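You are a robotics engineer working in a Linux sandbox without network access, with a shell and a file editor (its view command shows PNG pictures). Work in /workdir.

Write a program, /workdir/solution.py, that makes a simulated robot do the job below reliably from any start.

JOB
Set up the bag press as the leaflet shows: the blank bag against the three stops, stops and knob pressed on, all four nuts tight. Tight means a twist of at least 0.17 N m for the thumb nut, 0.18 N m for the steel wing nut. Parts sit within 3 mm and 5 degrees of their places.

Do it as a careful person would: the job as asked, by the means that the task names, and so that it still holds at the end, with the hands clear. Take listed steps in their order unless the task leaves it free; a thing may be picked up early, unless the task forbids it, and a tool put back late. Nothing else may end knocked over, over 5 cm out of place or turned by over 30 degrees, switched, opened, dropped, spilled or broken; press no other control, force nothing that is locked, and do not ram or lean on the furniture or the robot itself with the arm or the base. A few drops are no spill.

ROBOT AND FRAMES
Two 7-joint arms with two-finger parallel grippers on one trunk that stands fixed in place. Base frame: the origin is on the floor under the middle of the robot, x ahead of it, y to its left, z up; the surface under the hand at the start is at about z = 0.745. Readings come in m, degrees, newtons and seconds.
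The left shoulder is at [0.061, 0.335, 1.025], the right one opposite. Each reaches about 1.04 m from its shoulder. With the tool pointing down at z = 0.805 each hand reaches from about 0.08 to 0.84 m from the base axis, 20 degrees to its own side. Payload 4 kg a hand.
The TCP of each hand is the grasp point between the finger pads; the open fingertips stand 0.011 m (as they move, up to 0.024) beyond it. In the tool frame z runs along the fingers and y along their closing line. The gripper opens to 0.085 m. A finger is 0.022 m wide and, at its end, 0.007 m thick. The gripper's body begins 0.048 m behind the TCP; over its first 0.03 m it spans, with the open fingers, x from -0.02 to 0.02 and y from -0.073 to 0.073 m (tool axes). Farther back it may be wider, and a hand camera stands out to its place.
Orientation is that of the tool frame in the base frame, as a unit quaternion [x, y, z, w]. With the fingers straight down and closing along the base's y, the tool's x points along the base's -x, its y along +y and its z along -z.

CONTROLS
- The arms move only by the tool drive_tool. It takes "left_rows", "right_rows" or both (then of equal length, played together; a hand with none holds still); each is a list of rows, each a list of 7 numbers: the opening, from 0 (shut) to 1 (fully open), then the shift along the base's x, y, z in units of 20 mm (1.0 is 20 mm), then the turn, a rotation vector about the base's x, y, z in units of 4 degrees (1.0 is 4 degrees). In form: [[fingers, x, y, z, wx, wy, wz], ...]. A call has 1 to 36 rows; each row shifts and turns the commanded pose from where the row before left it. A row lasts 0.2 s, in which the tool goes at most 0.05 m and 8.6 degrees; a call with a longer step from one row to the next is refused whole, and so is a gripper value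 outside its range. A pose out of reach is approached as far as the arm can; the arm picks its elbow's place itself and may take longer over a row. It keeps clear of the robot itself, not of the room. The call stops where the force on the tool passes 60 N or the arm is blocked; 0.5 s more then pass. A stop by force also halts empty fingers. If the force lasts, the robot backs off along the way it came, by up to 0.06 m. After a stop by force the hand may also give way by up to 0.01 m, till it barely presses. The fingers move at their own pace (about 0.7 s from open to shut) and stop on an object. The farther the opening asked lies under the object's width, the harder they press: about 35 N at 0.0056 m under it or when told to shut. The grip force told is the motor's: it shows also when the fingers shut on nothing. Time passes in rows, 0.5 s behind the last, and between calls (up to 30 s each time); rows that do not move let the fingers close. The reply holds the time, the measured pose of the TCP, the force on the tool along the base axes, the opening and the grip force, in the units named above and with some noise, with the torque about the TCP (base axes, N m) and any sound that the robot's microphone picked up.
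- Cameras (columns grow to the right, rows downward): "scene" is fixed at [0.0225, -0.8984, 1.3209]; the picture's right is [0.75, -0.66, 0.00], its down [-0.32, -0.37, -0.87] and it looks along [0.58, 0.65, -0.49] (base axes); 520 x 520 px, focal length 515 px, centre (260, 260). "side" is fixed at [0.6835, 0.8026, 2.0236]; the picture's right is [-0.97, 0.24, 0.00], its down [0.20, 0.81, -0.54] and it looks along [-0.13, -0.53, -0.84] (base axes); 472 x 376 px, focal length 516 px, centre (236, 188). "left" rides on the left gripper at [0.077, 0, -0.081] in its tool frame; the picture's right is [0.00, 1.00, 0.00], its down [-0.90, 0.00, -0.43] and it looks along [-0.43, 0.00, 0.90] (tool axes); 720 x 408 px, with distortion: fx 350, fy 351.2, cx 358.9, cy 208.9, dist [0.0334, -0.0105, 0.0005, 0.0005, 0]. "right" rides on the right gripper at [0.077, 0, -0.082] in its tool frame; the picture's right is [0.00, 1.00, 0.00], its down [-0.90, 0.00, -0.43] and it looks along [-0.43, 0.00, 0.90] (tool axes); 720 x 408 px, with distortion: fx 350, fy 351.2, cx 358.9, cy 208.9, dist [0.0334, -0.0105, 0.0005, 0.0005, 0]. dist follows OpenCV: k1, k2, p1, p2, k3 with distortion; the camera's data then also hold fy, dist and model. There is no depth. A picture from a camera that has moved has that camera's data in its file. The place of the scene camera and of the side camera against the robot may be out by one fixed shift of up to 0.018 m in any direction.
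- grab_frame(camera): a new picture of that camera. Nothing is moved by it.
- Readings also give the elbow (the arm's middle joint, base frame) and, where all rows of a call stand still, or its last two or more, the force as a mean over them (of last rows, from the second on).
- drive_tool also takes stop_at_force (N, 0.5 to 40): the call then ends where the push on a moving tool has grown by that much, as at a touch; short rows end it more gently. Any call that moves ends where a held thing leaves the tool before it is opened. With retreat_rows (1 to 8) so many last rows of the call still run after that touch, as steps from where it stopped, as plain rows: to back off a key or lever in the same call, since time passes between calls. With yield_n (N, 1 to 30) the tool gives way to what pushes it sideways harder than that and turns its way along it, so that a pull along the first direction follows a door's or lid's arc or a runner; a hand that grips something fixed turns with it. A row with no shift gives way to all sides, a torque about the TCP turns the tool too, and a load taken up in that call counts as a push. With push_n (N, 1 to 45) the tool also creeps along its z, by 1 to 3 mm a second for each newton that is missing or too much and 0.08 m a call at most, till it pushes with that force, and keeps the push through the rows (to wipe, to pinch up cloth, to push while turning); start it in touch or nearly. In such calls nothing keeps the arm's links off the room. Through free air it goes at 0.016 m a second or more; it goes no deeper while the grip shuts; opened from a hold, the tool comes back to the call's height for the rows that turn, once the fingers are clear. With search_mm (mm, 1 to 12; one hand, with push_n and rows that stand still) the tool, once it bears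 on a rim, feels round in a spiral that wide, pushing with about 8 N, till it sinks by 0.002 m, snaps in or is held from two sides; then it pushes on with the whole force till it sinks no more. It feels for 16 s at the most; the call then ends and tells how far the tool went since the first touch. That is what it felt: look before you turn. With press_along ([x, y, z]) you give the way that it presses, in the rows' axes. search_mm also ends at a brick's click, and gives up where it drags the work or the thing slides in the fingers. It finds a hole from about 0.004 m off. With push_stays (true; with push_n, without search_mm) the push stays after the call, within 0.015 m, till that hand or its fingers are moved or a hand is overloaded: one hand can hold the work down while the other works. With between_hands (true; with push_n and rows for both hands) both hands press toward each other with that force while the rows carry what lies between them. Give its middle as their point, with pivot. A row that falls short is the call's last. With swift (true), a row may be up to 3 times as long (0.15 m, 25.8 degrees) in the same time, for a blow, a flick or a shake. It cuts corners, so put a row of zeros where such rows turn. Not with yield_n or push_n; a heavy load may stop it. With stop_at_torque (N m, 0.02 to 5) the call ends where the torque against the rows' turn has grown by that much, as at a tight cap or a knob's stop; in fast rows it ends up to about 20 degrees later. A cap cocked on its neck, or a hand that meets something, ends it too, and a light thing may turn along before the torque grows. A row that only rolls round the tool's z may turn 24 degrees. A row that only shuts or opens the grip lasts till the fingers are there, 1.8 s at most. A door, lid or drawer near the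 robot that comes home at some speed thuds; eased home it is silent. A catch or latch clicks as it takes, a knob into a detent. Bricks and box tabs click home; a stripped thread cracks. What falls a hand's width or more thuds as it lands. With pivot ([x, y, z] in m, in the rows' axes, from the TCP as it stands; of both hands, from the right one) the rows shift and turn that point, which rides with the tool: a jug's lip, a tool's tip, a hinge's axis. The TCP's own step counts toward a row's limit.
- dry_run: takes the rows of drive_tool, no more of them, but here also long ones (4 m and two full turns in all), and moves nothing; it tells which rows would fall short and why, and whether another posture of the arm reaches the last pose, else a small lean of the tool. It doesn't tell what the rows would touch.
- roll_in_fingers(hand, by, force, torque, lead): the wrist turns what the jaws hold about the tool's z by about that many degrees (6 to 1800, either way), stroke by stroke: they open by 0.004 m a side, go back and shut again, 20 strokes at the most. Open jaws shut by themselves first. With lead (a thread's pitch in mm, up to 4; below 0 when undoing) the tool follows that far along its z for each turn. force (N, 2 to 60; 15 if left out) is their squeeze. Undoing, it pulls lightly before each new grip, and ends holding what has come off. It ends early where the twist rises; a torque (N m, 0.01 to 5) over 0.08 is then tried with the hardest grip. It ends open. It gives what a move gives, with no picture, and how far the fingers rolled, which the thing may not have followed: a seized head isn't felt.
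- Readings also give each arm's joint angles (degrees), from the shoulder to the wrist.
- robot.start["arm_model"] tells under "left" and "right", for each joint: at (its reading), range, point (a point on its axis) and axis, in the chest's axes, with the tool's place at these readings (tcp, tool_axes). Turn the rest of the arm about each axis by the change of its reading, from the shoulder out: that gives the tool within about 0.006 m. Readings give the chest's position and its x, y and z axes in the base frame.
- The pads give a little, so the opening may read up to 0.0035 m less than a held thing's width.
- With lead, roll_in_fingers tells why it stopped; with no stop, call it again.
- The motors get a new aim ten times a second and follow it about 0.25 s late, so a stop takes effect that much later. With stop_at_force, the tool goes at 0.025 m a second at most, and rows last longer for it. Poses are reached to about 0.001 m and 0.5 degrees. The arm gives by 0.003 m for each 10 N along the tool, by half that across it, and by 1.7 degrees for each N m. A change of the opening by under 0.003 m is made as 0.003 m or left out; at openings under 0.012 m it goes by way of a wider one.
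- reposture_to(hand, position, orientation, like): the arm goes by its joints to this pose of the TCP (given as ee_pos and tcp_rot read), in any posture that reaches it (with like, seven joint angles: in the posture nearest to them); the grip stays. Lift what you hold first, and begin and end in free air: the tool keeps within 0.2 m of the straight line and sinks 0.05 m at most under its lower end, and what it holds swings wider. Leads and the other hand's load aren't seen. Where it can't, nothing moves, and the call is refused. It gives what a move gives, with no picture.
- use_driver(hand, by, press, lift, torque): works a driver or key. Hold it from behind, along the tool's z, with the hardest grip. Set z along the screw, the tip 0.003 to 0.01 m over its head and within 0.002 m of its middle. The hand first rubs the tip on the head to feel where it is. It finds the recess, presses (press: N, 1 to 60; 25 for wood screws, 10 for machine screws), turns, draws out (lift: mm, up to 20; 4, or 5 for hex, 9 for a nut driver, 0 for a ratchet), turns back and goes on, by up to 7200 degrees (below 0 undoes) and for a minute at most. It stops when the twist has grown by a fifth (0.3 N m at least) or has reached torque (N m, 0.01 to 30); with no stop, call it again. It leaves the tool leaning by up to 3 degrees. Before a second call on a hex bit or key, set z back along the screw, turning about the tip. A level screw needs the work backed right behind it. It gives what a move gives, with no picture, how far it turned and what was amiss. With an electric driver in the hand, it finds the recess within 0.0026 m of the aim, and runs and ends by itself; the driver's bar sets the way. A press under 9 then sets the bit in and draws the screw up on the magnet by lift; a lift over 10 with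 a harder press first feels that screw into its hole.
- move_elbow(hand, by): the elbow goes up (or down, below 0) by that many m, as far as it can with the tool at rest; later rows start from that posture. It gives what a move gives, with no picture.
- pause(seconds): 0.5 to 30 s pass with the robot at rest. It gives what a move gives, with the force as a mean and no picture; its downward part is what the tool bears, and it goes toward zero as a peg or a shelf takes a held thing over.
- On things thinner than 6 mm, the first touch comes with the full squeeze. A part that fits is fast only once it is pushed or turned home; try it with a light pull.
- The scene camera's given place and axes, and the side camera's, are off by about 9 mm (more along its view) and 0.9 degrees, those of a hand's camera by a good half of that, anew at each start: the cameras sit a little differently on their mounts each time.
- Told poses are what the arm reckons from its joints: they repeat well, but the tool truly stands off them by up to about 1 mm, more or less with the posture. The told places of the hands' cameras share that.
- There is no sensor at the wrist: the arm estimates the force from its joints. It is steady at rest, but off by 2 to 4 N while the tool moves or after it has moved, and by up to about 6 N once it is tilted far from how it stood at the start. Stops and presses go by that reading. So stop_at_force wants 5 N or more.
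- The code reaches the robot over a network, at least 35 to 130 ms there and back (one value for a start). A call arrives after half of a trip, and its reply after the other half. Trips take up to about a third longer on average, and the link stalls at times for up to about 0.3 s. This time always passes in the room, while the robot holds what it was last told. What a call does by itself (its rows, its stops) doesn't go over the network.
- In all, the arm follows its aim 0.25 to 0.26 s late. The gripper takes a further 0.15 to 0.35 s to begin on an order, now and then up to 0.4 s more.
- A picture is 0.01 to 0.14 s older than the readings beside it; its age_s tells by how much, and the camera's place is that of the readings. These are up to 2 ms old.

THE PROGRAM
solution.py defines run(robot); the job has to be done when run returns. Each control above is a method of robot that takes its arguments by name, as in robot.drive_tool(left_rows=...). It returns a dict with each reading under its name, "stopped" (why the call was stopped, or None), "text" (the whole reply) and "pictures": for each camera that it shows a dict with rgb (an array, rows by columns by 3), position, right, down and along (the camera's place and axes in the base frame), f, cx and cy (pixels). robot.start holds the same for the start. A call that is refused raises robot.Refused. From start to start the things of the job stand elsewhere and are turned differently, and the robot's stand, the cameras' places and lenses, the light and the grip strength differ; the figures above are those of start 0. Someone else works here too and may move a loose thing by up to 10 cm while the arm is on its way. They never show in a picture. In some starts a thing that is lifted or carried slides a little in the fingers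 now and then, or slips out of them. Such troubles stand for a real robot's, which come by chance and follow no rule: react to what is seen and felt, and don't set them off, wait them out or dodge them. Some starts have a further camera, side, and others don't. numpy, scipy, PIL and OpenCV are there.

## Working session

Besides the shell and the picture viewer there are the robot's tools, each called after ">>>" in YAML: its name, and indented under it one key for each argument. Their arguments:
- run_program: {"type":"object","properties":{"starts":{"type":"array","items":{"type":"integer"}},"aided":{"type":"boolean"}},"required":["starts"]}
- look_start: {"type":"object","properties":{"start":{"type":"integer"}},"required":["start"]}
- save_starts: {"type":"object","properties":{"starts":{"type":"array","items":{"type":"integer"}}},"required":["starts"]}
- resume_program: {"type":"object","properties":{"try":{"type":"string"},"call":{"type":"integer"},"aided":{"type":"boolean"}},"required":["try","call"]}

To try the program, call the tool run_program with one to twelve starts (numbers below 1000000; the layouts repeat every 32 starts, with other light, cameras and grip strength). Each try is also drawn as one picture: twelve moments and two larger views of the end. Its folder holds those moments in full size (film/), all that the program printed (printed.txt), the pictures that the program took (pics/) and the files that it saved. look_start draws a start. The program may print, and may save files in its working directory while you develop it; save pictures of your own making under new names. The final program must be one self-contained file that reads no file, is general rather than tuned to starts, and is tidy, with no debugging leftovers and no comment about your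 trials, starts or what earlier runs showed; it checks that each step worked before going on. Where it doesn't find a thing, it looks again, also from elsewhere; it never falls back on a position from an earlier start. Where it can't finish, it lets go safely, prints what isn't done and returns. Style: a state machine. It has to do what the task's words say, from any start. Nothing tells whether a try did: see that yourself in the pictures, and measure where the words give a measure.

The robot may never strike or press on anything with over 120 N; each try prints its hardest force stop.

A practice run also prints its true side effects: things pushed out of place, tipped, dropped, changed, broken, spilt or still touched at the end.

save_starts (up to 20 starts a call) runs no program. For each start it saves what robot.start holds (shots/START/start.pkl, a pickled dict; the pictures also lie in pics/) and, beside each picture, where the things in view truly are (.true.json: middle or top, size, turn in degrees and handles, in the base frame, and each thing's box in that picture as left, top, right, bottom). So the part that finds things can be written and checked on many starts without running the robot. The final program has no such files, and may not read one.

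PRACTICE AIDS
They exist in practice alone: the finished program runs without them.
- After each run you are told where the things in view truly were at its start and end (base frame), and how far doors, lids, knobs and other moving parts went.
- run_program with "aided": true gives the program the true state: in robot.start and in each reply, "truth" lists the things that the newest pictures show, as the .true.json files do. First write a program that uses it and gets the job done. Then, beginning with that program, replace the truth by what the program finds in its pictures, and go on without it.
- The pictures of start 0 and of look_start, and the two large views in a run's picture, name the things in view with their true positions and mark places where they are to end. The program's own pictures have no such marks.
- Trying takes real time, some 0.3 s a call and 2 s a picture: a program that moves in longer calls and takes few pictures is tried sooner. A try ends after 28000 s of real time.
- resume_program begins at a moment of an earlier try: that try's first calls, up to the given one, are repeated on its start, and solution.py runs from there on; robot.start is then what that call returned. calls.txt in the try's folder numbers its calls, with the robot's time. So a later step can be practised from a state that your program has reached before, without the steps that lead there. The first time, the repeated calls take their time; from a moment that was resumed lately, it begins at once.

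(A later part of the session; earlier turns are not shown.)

```bash
cd /workdir && for s in 279 285 288; do echo "== $s"; grep -n -B9 -A14 "TROUBLE\|STOPPED" runs/039_start$s/log.txt | cut -c1-200 | grep -v "stroke\|twist" | head -120; done
```

```text
== 279
133-   seat [-0.875 0.611 38.6] [0.03 -0.044 -0.186] [0.6 -1.4 -0.8] stopped in row 8 (right hand): the force on the to
134-   seat [-1.075 0.211 0.154] [-0.015 0.312 0.155] [1.2 -2.7 0] stopped in row 2 (right hand): it sank and bears a
135-fasten hinge block #171 t332 v30 right
136-check hinge block #171 t332 v30 right
137-   in place [0.131 0.159 -1.096] [-0.226 -0.686 0.079] 0.793 0.971
138-choose hinge block #175 t335 v31 right
139-inspect hinge block #175 t335 v31 right
140-   inspect hinge block ([-0.249 0.204 0.744] [0.896 -0.429 0.754] 127.0 0 1.313)
141-plan hinge block #179 t344 v32 right
142:   TROUBLE no hand can take the hinge block
143-recover hinge block #179 t344 v32 right
144-choose hinge block #179 t344 v32 right
145-inspect hinge block #179 t344 v32 right
146-   inspect squeegee ([-0.453 -0.266 -3.0] [0.88 -0.484 0.75] 173.0 0.565 1.05)
147-plan hinge block #183 t353 v33 right
148-   transfer right STAGE 1.602 w 17.2 pick [0.835 -0.478 0.816] -6.9 [-3.0 -19.7 0] put [0.626 -0.398 0.819] 30.0 [10.0 -17.3 0]
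149-grasp hinge block #183 t353 v33 right
150-   pregrasp [-0.147 0.027 0] [0 -0 0.257] (74.1 101.8) 0.707
151-   gripped 0.018 0.017 [-0.412 0.032 0.375]
152-carry hinge block #189 t363 v34 right
153-   held ([0.738 0.008 -0] [0.001 0.002 0]) ([1.634 0.009 -0.875] [0.003 -0.437 0]) (0.676 0.731)
154-set_down hinge block #191 t366 v35 right
155-   set down [0.3 0.671 -0.229] None
156-choose hinge block #195 t372 v35 right
--
239-check keeper #297 t576 v57 right
240-   in place [-0.524 0.243 -0.191] [-0.109 0.043 0.221] 0.743 0.934
241-choose thumb nut #301 t579 v58 right
242-inspect thumb nut #301 t579 v58 right
243-   inspect thumb nut ([0.452 -0.079 0.717] [0.567 -0.345 0.754] -0.052 0 1.292)
244-plan thumb nut #305 t585 v59 right
245-   transfer right final 1.792 w 23.4 pick [0.564 -0.341 0.783] -60.1 [-13.0 -7.5 0] put [0.763 -0.014 0.831] 30.0 [7.5 -13.0 0]
246-grasp thumb nut #305 t585 v59 right
247-   pregrasp [-0.359 0.002 0] [-0 -0 0] (5.7 98.2) 0.056
248:   TROUBLE it has been moved
249-recover thumb nut #307 t590 v60 right
250-choose thumb nut #307 t590 v60 right
251-inspect thumb nut #307 t590 v60 right
252-   inspect thumb nut ([-0.08 -0.213 0.806] [0.567 -0.403 0.754] 7.0 0 1.249)
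253-plan thumb nut #311 t595 v61 right
254-   transfer right final 1.792 w 23.4 pick [0.564 -0.399 0.783] -53.0 [-12.0 -9.0 0] put [0.763 -0.014 0.831] 30.0 [7.5 -13.0 0]
255-grasp thumb nut #311 t595 v61 right
256-   pregrasp [-0.154 0.309 -0] [-0 -0 -0.053] (77.5 98.2) 0.766
257-   gripped 0.024 0.023 [0.37 0.093 -0.023]
258-carry thumb nut #317 t606 v62 right
259-   held ([0.497 -0.007 0] [-0 -0 -0]) ([0.045 -0.017 0.649] [-0.001 -0.193 -0]) (0.727 0.738)
260-   base [0.15 -0.615 0] 0.996
261-seat thumb nut #319 t610 v64 right
262-   seat [0.606 1.038 6.1] [0.033 -0.11 0.213] [2.6 0.9 -0.2] stopped in row 8 (right hand): the force on the to
--
447-      on 0.27 0.02
448:   STOPPED stopped in row 1 (right hand): the held thing left the tool
449-      on 0.03 0.022
450:   STOPPED stopped in row 1 (right hand): the held thing left the tool
451-      on -0.01 0.021
452-      on -0.08 0.021
453-      on 0.52 0.017
456:   STOPPED stopped in row 1 (right hand): the held thing left the tool
457-      on 0 0.022
458:   STOPPED stopped in row 1 (right hand): the held thing left the tool
459-      on -0.06 0.021
460-      on 0.4 0.022
461-      on 0.78 0.023
463-check wing nut #765 t1620 v97 right
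464-   move_elbow 0.023
465-   in place [0.666 0.021 -0.067] [-0.345 -0.16 128.7] 0.735 0.582
466-choose wing nut #770 t1625 v98 right
467-inspect wing nut #770 t1625 v98 right
468-   inspect wing nut ([0.163 0.312 0.713] [0.563 -0.578 0.761] 132.0 90.0 0.877)
469-plan wing nut #774 t1633 v99 right
470-   transfer right STAGE 2.5 w 39.4 pick [0.579 -0.564 0.778] 42.0 [-17.4 19.3 0] put [0.57 -0.524 0.778] 72.0 [53.3 -17.3 0]
471-grasp wing nut #774 t1633 v99 right
472-   pregrasp [0.397 -0.077 -0] [-0 -0 -0.644] (120.8 164.6) 0.721
--
520:   STOPPED stopped in row 1 (right hand): the held thing left the tool
521-      on 0.11 0.022
522:   STOPPED stopped in row 1 (right hand): the held thing left the tool
523-      on -0.17 0.021
524-      on -0.1 0.021
525-      on -0.1 0.021
526-      on 0.4 0.017
529-      on 0.78 0.02
531-check wing nut #881 t1858 v105 right
532-   move_elbow 0.032
533-   in place [1.229 0.048 -0.282] [-1.112 -0.075 136.1] 0.752 0.6
534-choose knob #886 t1863 v106 right
535-inspect knob #886 t1863 v106 right
536-   inspect knob ([-0.79 0.177 0.354] [0.462 -0.565 0.754] -7.3 0 1.147)
== 285
159-grasp hinge bar #201 t375 v37 left
160-   pregrasp [0.846 -1.074 0.002] [0.001 0.002 -0.056] (241.9 376.5) 0.637
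161-   gripped 0.018 0.016 [-1.265 -0.104 3.2]
162-carry hinge bar #207 t389 v38 left
163-   held ([-0.245 -0.006 -0] [0 0.003 -0.001]) ([-0.007 -0.036 -3.8] [0.004 -0.165 -0.03]) (0.27 0.648)
164-   base [1.231 -1.231 0] 0.972
165-seat hinge bar #209 t393 v40 left
166-   seat [-0.16 -0.21 15.3] [-0.24 0.24 0.202] [0.5 0.1 -0.7] stopped in row 10 (left hand): the force on the to
167-   seat [-9.4 2.8 5.2] [0.813 -0.82 -3.8] [0.4 0.5 0.1] stopped in row 2 (left hand): it sank and bears ag
168:   TROUBLE it does not go down
169-recover hinge bar #213 t409 v40 left
170-set_down hinge bar #214 t411 v40 left
171-   set down [-0.294 0.238 -0.341] None
172-choose hinge bar #218 t419 v40 left
173-inspect hinge bar #218 t419 v40 left
174-   in place [-0.932 0.461 -0.317] [0.6 -0.149 -1.171] 0.088 0.688
175-   inspect hinge bar ([1.419 1.484 0.055] [0.577 -0.041 0.772] 30.1 0.155 1.038)
176-plan hinge bar #222 t423 v42 left
177-   transfer left final 0.155 w 16.0 pick [0.572 -0.035 0.802] 30.1 [2.5 -4.5 0] put [0.65 -0.028 0.802] -90.0 [-5.0 0.001 0]
178-grasp hinge bar #222 t423 v42 left
179-   pregrasp [0.526 0.131 -0.001] [0.002 0.001 0.023] (165.9 233.7) 0.701
180-   gripped 0.016 0.016 [0.076 -0.333 0.312]
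181-carry hinge bar #228 t449 v43 left
182-   held ([-0.315 -0.029 0.001] [0.002 -0.022 -0.003]) ([-2.1 -0.021 -0.283] [0.005 -0.398 -0.013]) (0.633 0.699)
--
401-      on 0.41 0.02
402-      on 0.36 0.02
403:   STOPPED stopped in row 1 (right hand): the held thing left the tool
404-      on 0.07 0.021
405:   STOPPED stopped in row 1 (right hand): the held thing left the tool
406-      on -0.09 0.021
407-      on -0.1 0.021
410:   STOPPED stopped in row 1 (right hand): the held thing left the tool
411-      on -0.11 0.03
412-      on 0.83 0.018
415-      on 0.82 0.022
417-check wing nut #666 t1314 v90 right
418-   move_elbow 0.043
419-   in place [0.969 -2.2 1.237] [-0.726 0.342 131.5] 0.742 0.827
420-choose wing nut #671 t1319 v91 right
421-inspect wing nut #671 t1319 v91 right
422-   inspect wing nut ([-0.087 1.652 0.009] [0.467 -0.417 0.761] 82.9 90.0 0.983)
423-plan wing nut #675 t1327 v92 right
424-   transfer right STAGE 5.7 w 38.1 pick [0.481 -0.419 0.777] -7.1 [1.243 9.9 -0] put [0.483 -0.399 0.774] -127.1 [-51.0 38.6 0]
--
475:   STOPPED stopped in row 1 (right hand): the held thing left the tool
476-      on -0.04 0.02
477-      on -0.13 0.02
478-      on -0.11 0.02
479-      on 0.46 0.016
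482:   STOPPED stopped in row 1 (right hand): the held thing left the tool
483-      on -0.06 0.029
484-      on -0.07 0.02
485-      on 0.64 0.018
487-check wing nut #781 t1553 v98 right
488-   move_elbow 0.077
489-   in place [-0.09 -0.734 0.617] [0.276 -0.824 137.1] 0.687 0.85
490-choose knob #786 t1558 v99 right
491-inspect knob #786 t1558 v99 right
492-   inspect knob ([0.655 -0.541 2.3] [0.381 -0.5 0.755] 0.78 4.7 1.166)
493-plan knob #790 t1568 v100 right
494-   transfer right final 0.039 w 24.0 pick [0.382 -0.497 0.789] -89.2 [-4.4 1.585 0] put [0.459 -0.029 0.83] 30.0 [-0 0 0]
495-grasp knob #790 t1568 v100 right
496-   pregrasp [0.233 -0.452 -0] [-0 0 -0.015] (72.9 107.7) 0.658
== 288
416-      on -0.16 0.02
417-      on 0.05 0.021
418-      on -0.01 0.022
419-      on 0.18 0.021
420-      on 0.55 0.022
423:   STOPPED stopped in row 1 (right hand): the held thing left the tool
424-      on 0.96 0.02
426-check wing nut #653 t1348 v92 right
427-   move_elbow 0.021
428-   in place [-0.323 -0.916 -0.49] [-1.436 0.1 131.0] 0.774 0.875
429-choose wing nut #658 t1352 v93 right
430-inspect wing nut #658 t1352 v93 right
431-   inspect wing nut ([0.863 -0.649 0.589] [0.563 -0.505 0.759] -39.1 121.7 1.067)
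432-plan wing nut #662 t1363 v94 right
433-   transfer right ROUGH 2.4 w 32.8 pick [0.554 -0.515 0.771] -90.0 [0 0 -0] put [0.494 -0.267 0.78] -90.0 [0 0 -0]
434-grasp wing nut #662 t1363 v94 right
435-   pregrasp [0.104 -0.101 -0] [-0 -0 -0.122] (89.2 139.9) 0.624
436-   gripped 0.019 0.033 [-0.873 2.3 7.5]
437-carry wing nut #668 t1373 v95 right
438-set_down wing nut #670 t1376 v95 right
439-   set down [0.629 1.108 0.379] None
440-choose wing nut #674 t1381 v95 right
441-inspect wing nut #674 t1381 v95 right
442-   inspect wing nut ([-6.0 -2.6 -1.232] [0.499 -0.259 0.766] -47.9 117.5 1.063)
443-plan wing nut #678 t1389 v96 right
444-   transfer right STAGE 3.9 w 39.4 pick [0.487 -0.27 0.781] 42.1 [1.702 -1.885 0] put [0.499 -0.268 0.782] -60.0 [21.7 12.5 -0]
445-grasp wing nut #678 t1389 v96 right
446-   pregrasp [-0.077 0.119 -0] [-0 0 0.097] (103.1 149.2) 0.677
447:   STOPPED stopped in row 1 (right hand): the held thing left the tool
448-   gripped 0.032 0.039 [-0.043 -0.055 1.484]
449:   TROUBLE the fingers did not shut on it
450-recover wing nut #683 t1400 v97 right
451-choose wing nut #685 t1402 v97 right
452-inspect wing nut #685 t1402 v97 right
453-   inspect wing nut ([5.5 0.312 0.611] [0.506 -0.258 0.761] 134.2 90.0 0.983)
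454-plan wing nut #689 t1408 v98 right
455-   transfer right STAGE 6.1 w 38.1 pick [0.497 -0.266 0.777] -135.8 [4.2 -4.3 0] put [0.503 -0.271 0.775] 134.2 [43.0 41.8 -0]
456-grasp wing nut #689 t1408 v98 right
457-   pregrasp [0.292 -1.449 -0] [-0 0 0.139] (111.1 161.3) 0.677
458:   STOPPED stopped in row 1 (right hand): the force on the tool passed its limit at 60 N (the readings are from after the stop)
459-   gripped 0.038 0.038 [-0.801 -0.072 1.153]
460-carry wing nut #695 t1423 v99 right
461-   move_elbow 0.047
462-   held ([0.521 0.013 0] [0 0.002 -0]) ([-0.424 0.021 1.191] [-0 -0.212 0]) (0.514 0.539)
463-set_down wing nut #699 t1435 v100 right
464-   set down [-0.052 -0.102 0.323] None
465-choose wing nut #703 t1440 v100 right
466-inspect wing nut #703 t1440 v100 right
467-   inspect wing nut ([4.1 -2.6 -2.4] [0.498 -0.264 0.754] 28.5 0 0.993)
468-plan wing nut #707 t1444 v101 right
469-   transfer right final 0.678 w 15.0 pick [0.498 -0.264 0.784] 28.5 [-0 0 0] put [0.699 -0.085 0.833] -0.029 [-0 0 0]
470-grasp wing nut #707 t1444 v101 right
471-   pregrasp [0.704 0.746 0] [0 -0 -0.529] (95.1 122.8) 0.756
472-   gripped 0.015 0.015 [-0.645 -0.068 -0.092]
--
547-plan squeegee #839 t1726 v114 left
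548-   transfer left final 7.5 w 17.2 pick [0.532 0.287 0.811] -90.5 [-69.8 0.53 0] put [0.459 -0.035 0.842] -90.0 [20.0 -0.01 0]
549-grasp squeegee #839 t1726 v114 left
550-   go failed False None [0.006 0.086 -0.087]
551-   reposture_to None
552-   go failed False None [0.111 -0.048 -0.27]
553-   reposture_to None
554-   go failed False None [0.111 -0.048 -0.269]
555-   reposture_to None
556:   TROUBLE the arm found no way
557-recover squeegee #845 t1738 v114 left
558-choose squeegee #845 t1738 v114 left
559-inspect squeegee #845 t1738 v114 left
560-   inspect squeegee ([-0.181 0.023 -0.339] [0.531 0.217 0.805] -68.8 89.8 0.887)
561-plan squeegee #849 t1742 v115 left
562-   transfer left final 7.9 w 17.2 pick [0.532 0.282 0.85] 89.3 [-69.8 0.996 0] put [0.46 0.016 0.837] -90.0 [-20.0 0.01 0]
563-grasp squeegee #849 t1742 v115 left
564-   pregrasp [0.419 -0.202 -0] [-0 0.001 -0.057] (52.8 64.9) 0.778
565-   gripped 0.018 0.017 [-0.337 0.417 -0.516]
566-carry squeegee #855 t1764 v116 left
567-   held ([0.037 0.006 -0] [0 0.002 0.001]) ([-5.2 -0.019 -0.143] [0.001 4.0 0.002]) (0.553 0.633)
568-   base [-0.428 -0.925 0.001] 0.699
569-seat squeegee #857 t1770 v118 left
570-   seat [0.63 -0.793 18.8] [0.113 0.102 -0.329] [0.6 0.8 -1.3] stopped in row 7 (left hand): the force on the too
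```

```bash
cd /workdir && sed -n 150,425p src/a_geom.py
```

```text
                    a, b = hull.points[np.delete(face, k)]
                    length = np.linalg.norm(b - a)
                    count = max(1, round(length / step))
                    for s in (np.arange(count) + 0.5) / count:
                        yield np.r_[a + s * (b - a), (b - a) / length, n1, n2, length / count]

    def _is_crease(self, points, tangents, normals):
        """Drops edges that are buried, or are mere seams between two pieces."""
        across = np.cross(tangents, normals)
        filled = np.zeros(len(points))
        for a in np.radians(np.arange(7.5, 360, 15)):
            filled += self.contains(points + 0.1 * MM * (np.cos(a) * normals + np.sin(a) * across))
        owners = sum((points @ p[:, :3].T + p[:, 3]).max(1) < 0.02 * MM for p in self.planes)
        return (owners == 1) | ((filled != 12) & (filled != 24))

    @staticmethod
    def _ring(centre, normal, radius):
        u = unit(np.cross(normal, (0.6, 0.7, 0.4)))
        v = np.cross(normal, u)
        for a in np.arange(16) * np.pi / 8:
            out = np.cos(a) * u + np.sin(a) * v
            yield np.r_[centre + radius * out, np.cross(normal, out), normal, normal, 1.5 * MM]

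    def gaps(self, points):
        """About how far the points lie outside; below zero inside."""
        return np.min([(points @ p[:, :3].T + p[:, 3]).max(1) for p in self.planes], 0)

    def contains(self, points, margin=0.0):
        return self.gaps(points) < margin

    def hides(self, points, eye, margin=-0.05 * MM):
        """Which of the points this shape hides from the eye (both in its own frame)."""
        hidden = np.zeros(len(points), bool)
        for p in self.planes:
            here = points @ p[:, :3].T + p[:, 3] - margin
            rate = p[:, :3] @ eye + p[:, 3] - margin - here
            t = -here / np.where(np.abs(rate) < 1e-12, 1e-12, rate)
            enter = np.where(rate < 0, t, 0).max(1)
            leave = np.where(rate >= 0, t, 1).min(1)
            hidden |= np.maximum(enter, 0) < np.minimum(leave, 1)
        return hidden

    def visible(self, eye):
        """The edge points that show as edges from the eye: their indices, and where on the fillet they show."""
        sight = unit(eye - self.points)
        a, b = (sight * self.n1).sum(1), (sight * self.n2).sum(1)
        shown = np.flatnonzero(np.where(self.smooth, a * b < 0, np.maximum(a, b) > np.where(self.is_mark, 0.3, 0.02)))
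        shown = shown[~self.hides(self.points[shown], eye)]
        n1, n2, a, b = self.n1[shown], self.n2[shown], a[shown, None], b[shown, None]
        outward = unit(np.where(a * b < 0, np.abs(b) * n1 + np.abs(a) * n2, n1 + n2))
        return shown, self.points[shown] + self.fillet * (outward - (n1 + n2) / (1 + (n1 * n2).sum(1, keepdims=True)))


# ---------------------------------------------------------------- pictures

EDGE_CONTRAST = 0.06


def slope_field(image, covered):
    """Edge strength from 0 to 1, with twice the edge's direction as its phase."""
    image = np.log(image.astype(np.float32) + 20)
    square = -((cv2.Sobel(image, -1, 0, 1, scale=0.25) + 1j * cv2.Sobel(image, -1, 1, 0, scale=0.25)) ** 2).mean(2)
    return square / (np.abs(square) + (2 * EDGE_CONTRAST) ** 2) * cv2.erode(covered.astype(np.float32), np.ones((3, 3)))


class View:
    """A picture with its camera; `mount` corrects the camera's told place and `grey` its colour cast."""

    def __init__(self, picture, mount=Pose(), grey=np.ones(3)):
        axes = np.array([picture["right"], picture["down"], picture["along"]], float).T
        self.told = Pose(picture["position"], Rotation.from_matrix(axes).as_matrix())
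        self.pose = self.told @ mount
        self.rgb = np.ascontiguousarray(picture["rgb"])
        self.focal = np.array([picture["f"], picture.get("fy", picture["f"])])
        self.middle = np.array([picture["cx"], picture["cy"]])
        self.dist = np.array(picture.get("dist", np.zeros(5)), float)
        self.size = np.array(self.rgb.shape[1::-1])
        self.smooth = cv2.GaussianBlur(self.rgb.astype(np.float32), (0, 0), 0.7)
        self.grey = grey
        self.blockers, self.surfaces, self.tones = [], (), {}
        self.slopes = functools.cache(self._slopes)

    def _slopes(self):
        field = slope_field(self.smooth, np.ones(self.rgb.shape[:2]))
        return np.dstack([field.real, field.imag]).astype(np.float32)

    def project(self, points):
        local = (np.asarray(points, float) - self.pose.p) @ self.pose.R
        depth = np.maximum(local[..., 2], 1e-3)
        x, y = np.clip(local[..., 0] / depth, -2, 2), np.clip(local[..., 1] / depth, -2, 2)
        k1, k2, p1, p2, _ = self.dist
        r2 = np.minimum(x * x + y * y, 3)
        gain = 1 + k1 * r2 + k2 * r2 * r2
        return np.stack([x * gain + 2 * p1 * x * y + p2 * (r2 + 2 * x * x),
                         y * gain + 2 * p2 * x * y + p1 * (r2 + 2 * y * y)], -1) * self.focal + self.middle

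    def normalised(self, pixels):
        K = np.array([[self.focal[0], 0, self.middle[0]], [0, self.focal[1], self.middle[1]], [0, 0, 1]])
        return cv2.undistortPoints(np.array(pixels, float).reshape(-1, 1, 2), K, self.dist).reshape(-1, 2)

    def on_level(self, pixels, z):
        n = self.normalised(pixels)
        rays = np.c_[n, np.ones(len(n))] @ self.pose.R.T
        return self.pose.p + rays * ((z - self.pose.p[2]) / np.minimum(rays[:, 2], -1e-3))[:, None]

    def within(self, pixels, border=3):
        return ((pixels > border) & (pixels < self.size - 1 - border)).all(-1)

    def among(self, things, surfaces=()):
        """The same view, knowing that these things may stand in the way, and of these surfaces: (thing, height on it)."""
        view = copy.copy(self)
        view.blockers, view.surfaces = self.blockers + [(thing.shape, thing.pose, -0.3 * MM) for thing in things], surfaces
        view.__dict__.pop("ground", None)
        view.__dict__.pop("open_area", None)
        return view

    def hidden(self, points):
        hidden = np.zeros(len(points), bool)
        sight = unit(points - self.pose.p)
        for shape, pose, margin in self.blockers:
            offset = pose(shape.centre) - self.pose.p
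            near = np.flatnonzero(offset @ offset - (sight @ offset) ** 2 < (shape.radius + MM) ** 2)
            if len(near):
                back = pose.inv
                hidden[near] |= shape.hides(back(points[near]), back(self.pose.p), margin)
        return hidden

    def sees(self, points, border=3):
        """Which points lie in the picture and behind none of the known things in the way."""
        return self.within(self.project(points), border) & ~self.hidden(points)

    def ground(self):
        """For every fourth pixel: where its ray meets the bench or a surface, and the number of that surface."""
        grid = np.stack(np.meshgrid(*(np.arange(1.5, n, 4) for n in self.size)), -1)
        points = self.on_level(grid.reshape(-1, 2), BENCH_LEVEL + 7 * MM)
        rays, numbers = points - self.pose.p, np.zeros(len(points), int)
        for number, (thing, height) in enumerate(self.surfaces, 1):
            hits = self.pose.p + rays * (thing.pose.p[2] + height - self.pose.p[2]) / (BENCH_LEVEL + 7 * MM - self.pose.p[2])
            met = thing.shape.contains(thing.pose.inv(hits) * (1, 1, 0) + (height - 0.1 * MM) * Z)
            points[met], numbers[met] = hits[met], number
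        return points, numbers.reshape(grid.shape[:2])

    def open_area(self):
        """The pixels in which no known thing covers the ground."""
        points, surface = self.ground
        covered = cv2.dilate(self.hidden(points + 3 * MM * Z).reshape(surface.shape).astype(np.uint8), np.ones((3, 3), np.uint8))
        return 1 - cv2.resize(covered, tuple(self.size), interpolation=cv2.INTER_NEAREST)

    def sample(self, pixels, image=None):
        pixels = pixels.astype(np.float32)
        return cv2.remap(self.smooth if image is None else image, pixels[..., 0], pixels[..., 1],
                         cv2.INTER_LINEAR, borderMode=cv2.BORDER_REPLICATE)

    def surroundings(self):
        """The colour of the bare surface round each pixel: a median over the surface that the pixel shows."""
        small, surface = cv2.resize(self.rgb, tuple(self.size // 4), interpolation=cv2.INTER_AREA), self.ground[1]
        neutral = (np.indices(surface.shape).sum(0) % 2 * 255).astype(np.uint8)[..., None]
        around = small.copy()
        for number in np.unique(surface):
            counted = (surface == number) & (self.open_area[::4, ::4] > 0)
            around[surface == number] = cv2.medianBlur(np.where(counted[..., None], small, neutral), 31)[surface == number]
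        return cv2.resize(around, tuple(self.size), interpolation=cv2.INTER_NEAREST)

    def likeness(self, tone):
        """How much each pixel looks like this colour, from 0 to 255; near full brightness all colours pale."""
        if len(self.surfaces) not in self.tones:
            r, g, b = (self.smooth / self.grey + 6).astype(np.float32).transpose(2, 0, 1)
            top, low = np.maximum(np.maximum(r, g), b), np.minimum(np.minimum(r, g), b)
            around = (self.surroundings() / self.grey + 6).astype(np.float32)
            lift = top / around.max(2)
            plain = ramp(low / top, 0.74, 0.86)
            paler = ramp(low / top - around.min(2) / around.max(2), 0.08, 0.18)
            cooler = ramp(b / r * around[..., 0] / around[..., 2], 1.035, 1.09)
            greenness = 2 * around[..., 1] / (around[..., 0] + around[..., 2])
            less_green = ramp(greenness, 1.03, 1.06) * ramp(greenness - 2 * g / (r + b), 0.035, 0.075)
            neutral = np.maximum(np.maximum(paler, cooler), less_green)
            white = plain * np.maximum(ramp(lift, 1.15, 1.35), neutral * ramp(lift, 0.75, 1))
            shade = (r + g + b) / around.sum(2)
            black = ramp(low / top, 0.62, 0.76) * np.maximum(ramp(shade, 0.75, 0.55), neutral * ramp(shade - 0.4 * less_green, 1, 0.85))
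            rg, gb, rb = np.array([r - g, g - b, r - b]) / top * (1 + 0.7 * ramp(top, 220, 255))
            tones = dict(
                yellow=ramp(np.minimum(rb, gb), 0.3, 0.42),
                orange=ramp(rb, 0.58, 0.7) * ramp(rg, 0.2, 0.3) * ramp(gb, 0.1, 0.2),
                red=ramp(rg, 0.27, 0.38) * ramp(gb, 0.2, 0.1),
                green=ramp(-rg, 0.08, 0.18),
                blue=ramp(-rb, 0.16, 0.3) * ramp(-gb, 0.02, 0.1),
                wood=ramp(rb, 0.12, 0.24) * ramp(rg, 0.02, 0.08),
                steel=np.maximum(np.maximum(white, plain * neutral), 0.5 * black), black=black, white=white, plain=plain)
            self.tones[len(self.surfaces)] = {name: (255 * share).astype(np.uint8) for name, share in tones.items()}
        return self.tones[len(self.surfaces)][tone]

    def silhouette(self, shape, pose, origin, size):
        mask = np.zeros((size, size), np.float32)
        for piece in shape.pieces:
            pixels = np.round((self.project(pose(piece)) - origin) * 8).astype(np.int32)
            cv2.fillConvexPoly(mask, cv2.convexHull(pixels), 1, cv2.LINE_8, 3)
        return mask


# ---------------------------------------------------------------- fitting shapes to edges

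def shown_edges(view, shape, pose):
    """The shape's visible edge points: indices, places, pixels and normals in the picture."""
    index, points = shape.visible(pose.inv(view.pose.p))
    seen = view.sees(pose(points))
    index, points = index[seen], pose(points[seen])
    pixels = view.project(points)
    along = unit(view.project(points + 0.1 * MM * shape.tangents[index] @ pose.R.T) - pixels)
    return index, points, pixels, along[:, ::-1] * (1, -1)


def edge_offsets(view, pixels, normals, reach):
    """Looks across each expected edge: how far off the real one lies, and its contrast."""
    steps = np.arange(-reach - 1.5, reach + 1.6, 0.5)
    line = pixels[:, None] + steps[:, None] * normals[:, None]
    along = (normals[:, ::-1] * (1, -1))[:, None]
    profile = sum(view.sample(line + k * along) for k in (-1, 0, 1)) / 3
    slope = np.linalg.norm(profile[:, 2:] - profile[:, :-2], axis=2) / np.sqrt(3)
    slope /= profile.mean((1, 2))[:, None] + 20
    steps = steps[2:-2]
    before, mid, after = slope[:, :-2], slope[:, 1:-1], slope[:, 2:]
    merit = mid / (mid + EDGE_CONTRAST) * np.exp(-0.5 * (steps / reach) ** 2) * ((mid >= before) & (mid > after))
    row, best = np.arange(len(mid)), merit.argmax(1)
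    before, mid, after = before[row, best], mid[row, best], after[row, best]
    fine = 0.25 * (after - before) / np.maximum(2 * mid - before - after, 1e-6)
    return steps[best] + np.clip(fine, -0.25, 0.25), mid * (merit[row, best] > 0)


def edge_support(views, shape, pose):
    """How much of the shape's edges the pictures bear out, and how much of them they should show."""
    good = total = 0.0
    for view in views:
        index, _, pixels, normals = shown_edges(view, shape, pose)
        if len(index):
            offset, contrast = edge_offsets(view, pixels, normals, 2)
            merit = contrast ** 2 / (contrast ** 2 + (0.5 * EDGE_CONTRAST) ** 2) * np.exp(-0.5 * (offset / 0.8) ** 2)
            good += merit @ shape.weights[index]
            total += shape.weights[index].sum()
    return good, total


def edge_score(views, shape, pose):
    good, total = edge_support(views, shape, pose)
    return good / (total + 3)


def fit(views, shape, pose, slack, reaches=(6, 4, 3, 2, 2), axes=np.eye(3), anchor=None):
    """Moves the shape onto the edges in the pictures.

    `slack` tells how far it may stray from the anchor: mm along the three axes, degrees about them.
    """
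    anchor = anchor or pose
    stiffness = 1 / (np.array(slack, float) * np.r_[[MM] * 3, [np.pi / 180] * 3]) ** 2
    for reach in reaches:
        centre = pose(shape.centre)
        rates, offsets, weights = [], [], []
        for view in views:
            index, points, pixels, normals = shown_edges(view, shape, pose)
            if len(index):
                offset, contrast = edge_offsets(view, pixels, normals, reach)
                rate = np.stack([((view.project(points + 1e-5 * a) - pixels) * normals).sum(1) for a in np.eye(3)], 1) / 1e-5
                rates.append(np.c_[rate @ axes, np.cross(points - centre, rate) @ axes])
                offsets.append(offset)
                weights.append(shape.weights[index] * contrast ** 2 / (contrast ** 2 + EDGE_CONTRAST ** 2))
        if not rates:
            break
        J, offset, weight = np.vstack(rates), np.concatenate(offsets), np.concatenate(weights)
        strayed = np.r_[(centre - anchor(shape.centre)) @ axes, np.radians(rotation_vector(pose.R @ anchor.R.T)) @ axes]
        step = np.zeros(6)
        for scale in reach * np.array([0.7, 0.4, 0.25, 0.25]):
            w = weight / (1 + ((offset - J @ step) / scale) ** 2) ** 2
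            step = np.linalg.solve(J.T @ (J * w[:, None]) + np.diag(stiffness), J.T @ (w * offset) - stiffness * strayed)
        pose = pose.turned(Rotation.from_rotvec(axes @ step[3:]).as_matrix(), centre).shifted(axes @ step[:3])
    return pose
```

```bash
cd /workdir && cat exp/slip.py; tail -22 exp/devwrap.py; cat tmp/ed.py; cat build.py; cat src/e_find.py | sed -n 1,200p
```

```text
def HOOK(job):
    rng=np.random.default_rng(int(abs(job.arms[0].pose.p[0])*1e4)+CONF.get('seed',0)); S={'left':None}
    P=CONF.get('slip',{}); drive0=Arm.drive; count={}
    def drive(arm,rows,**o):
        if not job.holding: S['left']=None
        elif S['left'] is None:
            p=P.get(job.thing.kind.name,P.get('all',0))*(count.get(id(job.step),0)<CONF.get('per_step',1))
            S['left']=(3 if rng.random()<CONF.get('at_lift',0.15) else int(rng.integers(6,24))) if rng.random()<p else 10**6
        if job.holding and not o and len(rows)>1:
            k=S['left']
            if k<len(rows):
                S['left']=10**6; count[id(job.step)]=count.get(id(job.step),0)+1
                wide=min(1,(arm.opening+0.010)/FULL_OPENING); k=max(k,1)
                rows=[list(r) for r in rows[:k+2]]
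                for r in rows[k-1:]: r[0]=wide
                drive0(arm,rows+[[wide,0,0,0,0,0,0]]*2); drive0(arm,[[arm.asked_opening/FULL_OPENING,0,0,0,0,0,0]])
                arm.reply=dict(arm.reply,stopped='emulated: the held thing left the tool'); arm.news+=' left the tool'
                log('SLIP',job.thing.kind.name,job.world.plate.pose.inv(arm.pose.p)/MM); snap('slip',arm)
                return arm.reply['stopped']
            S['left']-=len(rows)
        return drive0(arm,rows,**o)
    Arm.drive=drive
    give0=Job.give_up
    def give_up(self):
        k=self.step.kind; log('GIVEUP',k.name); snap('giveup',self.arm)
        if k in(BLOCK,BAR) or self.holding or not self.world.all(PINS): return give0(self)
        drop={KEEPER:[THUMB_NUT],SCREEN:[JAW,WING_NUT,KNOB],JAW:[WING_NUT]}.get(k,[])
        print('gave up',k.name); self.steps=[s for s in self.steps[1:] if s.kind not in drop]; self.lost=self.obstacle=None
        return self.choose
    Job.give_up=give_up
    r=_Counting(robot); t0=time.time()
    if robot.start['t']>1 and CONF.get('resume'):
        found=[]
        for ck in CONF['resume']:
            name,d=pickle.load(open(ck,'rb'))
            found.append((sum(np.linalg.norm(a['pose']['p']-np.array(robot.start[a['side']+'_ee_pos'])) for a in d['arms']) if 'left_ee_pos' in robot.start else 0,ck,name,d))
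        _,ck,name,d=min(found,key=lambda f:f[0]); memo={}
        job=object.__new__(Job); vars(job).update({k:_unpack(v,memo) for k,v in d.items()}); job.robot=r; _S['n']=int(ck[-8:-4]); log('resumed',ck)
        for a in job.arms: a.robot=r; a.reply=robot.start
        if 'left_ee_pos' not in robot.start:
            rep=r.pause(seconds=.5)
            for a in job.arms: a.read(rep)
        fresh=leaflet_steps(); fresh=fresh[len(fresh)-len(job.steps):]
        job.steps=fresh if not CONF.get('keep_steps') else job.steps
        first=getattr(job,CONF.get('state') or name)
    else: job=Job(r); first=job.find_plate
    if CONF.get('only'): job.steps=[s for s in job.steps if s.kind.name in CONF['only']]
    try:
        if HOOK: first=HOOK(job) or first
        if first!='end': job.run(first)
    except Exception: log(traceback.format_exc()); raise
    finally: print('left',len(job.steps),'t',round(_S['t']),'real',round(time.time()-t0),'calls',_S['n'])
def sub(f,a,b,n=1):
    f='/workdir/src/'+f; s=open(f).read(); assert s.count(a)==n,(f,a,s.count(a)); open(f,'w').write(s.replace(a,b))
def between(f,a,b,new):
    f='/workdir/src/'+f; s=open(f).read(); assert s.count(a)==1,(f,a,s.count(a)); i=s.index(a); j=s.index(b,i+1) if b else len(s); open(f,'w').write(s[:i]+new+s[j:])
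"""build.py            -> lib.py and final solution.py (no #DEV lines)
   build.py dev [extra.py] -> solution.py with logging and checkpoints"""
import glob,sys
s=''.join(open(f).read() for f in sorted(glob.glob('/workdir/src/*.py')))
clean=''.join(l for l in s.splitlines(True) if not l.rstrip().endswith('#DEV'))
open('/workdir/lib.py','w').write(clean)
if len(sys.argv)>1:
    s+='\n\n'+open('/workdir/exp/devwrap.py').read()
    for f in sys.argv[2:]: s+='\n\n'+open(f).read()
    open('/workdir/solution.py','w').write(s)
else: open('/workdir/solution.py','w').write(clean)


# ---------------------------------------------------------------- finding large things by their outlines

def edge_field(views, chart):
    """The slope field over the chart, averaged over the views."""
    total, count = np.zeros(chart.shape, np.complex64), np.zeros(chart.shape, np.float32)
    fine = Chart(chart.low, chart.high, chart.z, chart.cell / 2)
    for view in views:
        pixels, covered = fine.pixels(view)
        field = slope_field(view.sample(pixels), covered)
        real, imaginary, weight = (cv2.GaussianBlur(a.astype(np.float32), (0, 0), 1)[::2, ::2] for a in (field.real, field.imag, covered))
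        total += real + 1j * imaginary
        count += weight
    return total / (count + 0.3)


def outline_candidates(views, shape, resting, height, area, yaws, count):
    """Poses within the area at which the shape's edges at this height coincide with edges in the pictures."""
    points, tangents = resting(shape.points), shape.tangents @ resting.R.T
    rim = (np.abs(points[:, 2] - height) < 2.5 * MM) & (np.abs(tangents[:, 2]) < 0.2) & ~shape.smooth
    points, tangents = (a[rim, 0] + 1j * a[rim, 1] for a in (points, tangents))
    lengthwise = (tangents ** 2 * np.mean(tangents ** 2).conj()).real >= 0
    weights = np.where(lengthwise, lengthwise.sum(), (~lengthwise).sum()) ** -0.8
    border = int(np.abs(points).max() / area.cell) + 2
    chart = Chart(area.low - border * area.cell, area.high + border * area.cell, area.z + height, area.cell)
    size = [fft.next_fast_len(n) for n in chart.shape]
    spectrum = fft.fft2(edge_field(views, chart), size)
    best, best_yaw = np.zeros(area.shape, np.float32), np.zeros(area.shape)
    for yaw in yaws:
        spin = np.exp(1j * np.radians(yaw))
        cells = points * spin / chart.cell
        template = np.zeros(size, np.complex64)
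        np.add.at(template, (np.round(cells.real).astype(int), np.round(cells.imag).astype(int)), weights * (tangents * spin) ** 2)
        match = fft.ifft2(spectrum * fft.fft2(template).conj()).real[border:border + area.shape[0], border:border + area.shape[1]]
        best_yaw[match > best] = yaw
        best = np.maximum(best, match)
    return [placed(*area.grid[row, column], best_yaw[row, column]) @ resting for row, column in peaks(best, 3, 0)[:count]]


def level_shifts(reach, step):
    steps = np.linspace(-reach, reach, 2 * round(reach / step) + 1)
    return np.stack(np.meshgrid(steps, steps, 0), -1).reshape(-1, 3)


def slid_onto_edges(views, shapes, pose, reach):
    """The pose, slid level to where the shapes' edges are best borne out; parallel edges mislead a plain fit."""
    shifts = level_shifts(reach, max(0.6 * MM, reach / 22))
    merit = -0.04 * np.linalg.norm(shifts, axis=1) / reach
    for shape in shapes:
        good, total = 0.0, 10.0
        for view in views:
            index, points, _, normals = shown_edges(view, shape, pose)
            for few in (slice(first, first + 100) for first in range(0, len(index), 100)):
                slopes = view.sample(view.project(points[few] + shifts[:, None]), view.slopes()) @ (1, 1j)
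                good += np.maximum(-(slopes * (normals[few] @ (-1j, 1)) ** 2).real, 0) @ shape.weights[index[few]]
            total += shape.weights[index].sum()
        merit += good / total
    return pose.shifted(shifts[merit.argmax()])


def centred_on_pins(views, pins, pose):
    """The pose, slid onto these pins, and how well they show: by their tops if those shine, else by their outlines."""
    shifts, shines = level_shifts(2.4 * MM, 0.15 * MM), []
    for view, piece in itertools.product(views, pins.pieces):
        rim = piece[piece[:, 2] == piece[:, 2].max()]
        if view.sees(pose(rim)).all():
            rings = [pose(rim + by * unit(rim - rim.mean(0))) + shifts[:, None] for by in (-0.3 * MM, 0.8 * MM)]
            inner, outer = (np.log(view.sample(view.project(ring)).mean(2) + 20) for ring in rings)
            shines.append(np.tanh((inner - outer) / 0.25).mean(1))
    shine = np.mean(shines or [[0]], 0)
    if shine.max() > 0.7:
        return pose.shifted(shifts[shine.argmax()]), shine.max()
    fits = [fit(views, pins, pose.shifted(shift), (1, 1, 0.02, 0.01, 0.01, 0.01), (2, 2)) for shift in level_shifts(1.5 * MM, 1.5 * MM)]
    return max(((pose, edge_score(views, pins, pose)) for pose in fits), key=lambda pair: pair[1])


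def colour_peak(views, tone, chart, size):
    """The middle of the square of this size that shows most of the colour."""
    total, count = np.zeros(chart.shape, np.float32), np.full(chart.shape, 1e-3, np.float32)
    for view in views:
        pixels, covered = chart.pixels(view)
        total += view.sample(pixels, view.likeness(tone)) * covered
        count += covered
    share = cv2.blur(total / count, (round(size / chart.cell),) * 2, borderType=cv2.BORDER_CONSTANT)
    return chart.grid[np.unravel_index(share.argmax(), share.shape)]


def peaks(image, apart, least):
    """(row, column) of the local maxima, the highest first."""
    found = np.argwhere((image == cv2.dilate(image, np.ones((2 * apart + 1,) * 2, np.uint8))) & (image > least))
    return found[np.argsort(-image[tuple(found.T)])]


# ---------------------------------------------------------------- rating a supposed thing

def facing(view, shape, pose, points, normals):
    """Which of the shape's surface points the view shows well."""
    eye = pose.inv(view.pose.p)
    shown = (unit(eye - points) * normals).sum(1) > 0.3
    shown[shown] = view.sees(pose(points[shown])) & ~shape.hides(points[shown], eye)
    return shown


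def colour_score(views, kind, pose):
    """The share of the thing's visible surface that has its colour."""
    likeness = [np.zeros(1)]
    for view in views:
        for tone, points, normals in kind.spots:
            shown = facing(view, kind.shape, pose, points, normals)
            if shown.any():
                likeness.append(view.sample(view.project(pose(points[shown]))[None], view.likeness(tone))[0])
    return np.concatenate(likeness).mean() / 255


def hole_score(views, shape, pose):
    """From 1 where the holes that should show do so, to -1 where they don't."""
    votes = []
    for view in views:
        for centre, normal, radius in shape.marks:
            if facing(view, shape, pose, centre[None], normal[None])[0]:
                u = unit(np.cross(normal, (0.6, 0.7, 0.4)))
                ring = np.array([turn(normal, a) @ u for a in range(0, 360, 45)]) * radius
                inner, outer = view.sample(view.project(pose(centre + [0.45 * ring, 1.55 * ring]))).sum(2) + 30
                votes.append(2 * ramp(np.median(outer) / inner.mean(), 1.05, 1.35) - 1)
    return sum(votes) / (len(votes) + 1)


def sighting(views, kind, pose):
    """A supposed thing, rated by how well the pictures bear it out: about 1 where it truly is."""
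    good, total = edge_support(views, kind.shape, pose)
    thing = Thing(kind, pose, good / (total + 3) + 0.4 * colour_score(views, kind, pose) + 0.15 * hole_score(views, kind.shape, pose))
    thing.evidence = good
    return thing


# ---------------------------------------------------------------- finding small things by their colour

def colour_patches(views, chart, tones):
    """Places where a patch of a small part's colour, size and crispness shows: (strength, tone, place)."""
    blur = lambda image, size: cv2.GaussianBlur(image, (0, 0), size / chart.cell)
    total, count = np.zeros((len(tones) + 1,) + chart.shape, np.float32), np.full(chart.shape, 1e-3, np.float32)
    for view in views:
        pixels, covered = chart.pixels(view)
        slope = slope_field(view.sample(pixels), covered)
        crispness = blur(np.abs(slope), 9 * MM) - np.hypot(blur(slope.real, 9 * MM), blur(slope.imag, 9 * MM))
        weight = blur(covered.astype(np.float32), 5 * MM) ** 4 * covered * (0.25 / np.linalg.norm(chart.grid - view.pose.p, axis=2)) ** 4
        total += np.array([crispness] + [view.sample(pixels, view.likeness(tone)) / np.float32(255) for tone in tones]) * weight
        count += weight
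    crispness, *likenesses = total / count
    found = []
    for tone, likeness in zip(tones, likenesses):
        strength = (blur(likeness, 7 * MM) - blur(likeness, 25 * MM)) * ramp(crispness, 0.05, 0.25)
        found += [(strength[row, column], tone, chart.grid[row, column])
                  for row, column in peaks(strength, round(0.012 / chart.cell), 0.07)]
    return found


def nearest_views(views, place, count):
    """The nearest few views that show the place and its surroundings."""
    around = place + box(-15, 15, -15, 15, 0, 10) * MM
    showing = ([view for view in views if view.sees(around).mean() > 0.8]
               or [view for view in views if view.sees((around + place) / 2).mean() > 0.6])
    return sorted(showing, key=lambda view: np.linalg.norm(view.pose.p - place))[:count]


def clearest_views(views, shape, pose, count):
    """The few views that show most of the shape from nearest."""
    points = pose(shape.points[::max(1, len(shape.points) // 60)])
    shares = np.array([view.sees(points).mean() for view in views])
    merits = shares / [np.linalg.norm(view.pose.p - pose(shape.centre)) for view in views]
    return [views[i] for i in np.argsort(-merits)[:count] if shares[i] > 0.15]


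def silhouette_guesses(views, kind, place, restings):
    """For each way of resting, the turns and places at which the thing best covers its colour in the first view."""
    view = views[0]
    middle = view.project(place)
    half = int(view.focal[0] * (kind.shape.radius + 4 * MM) / ((place - view.pose.p) @ view.pose.R[:, 2]) * 1.2)
    roam = max(8, half // 2)
    origin = np.round(middle).astype(int) - half
    likeness = (view.likeness(kind.tone) / np.float32(255) - 0.4) * view.open_area
    likeness = cv2.getRectSubPix(likeness, (2 * (half + roam) + 1,) * 2, tuple(origin + half + 0.0))
    guesses = []
    for resting in restings:
        period = 360 // sum(angle_between(same.R @ resting.R[2], resting.R[2]) < 1 for same in kind.same)
        tries = []
        for yaw in range(0, period, 15):
            pose = placed(*place[:2], 0, yaw) @ resting
            mask = view.silhouette(kind.shape, pose, origin, 2 * half + 1)
            _, cover, _, corner = cv2.minMaxLoc(cv2.matchTemplate(likeness, mask, cv2.TM_CCORR))
            centre = pose(kind.shape.centre)
            moved = view.on_level(view.project(centre) + corner - roam, centre[2])[0]
            tries.append((cover, pose.shifted(moved - centre)))
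        covers = np.array([cover for cover, _ in tries])
        local = np.flatnonzero((covers >= np.roll(covers, 1)) & (covers >= np.roll(covers, -1)))
        guesses += [tries[i] for i in sorted(local, key=lambda i: -covers[i])[:4]]
    return sorted(guesses, key=lambda guess: -guess[0])
```

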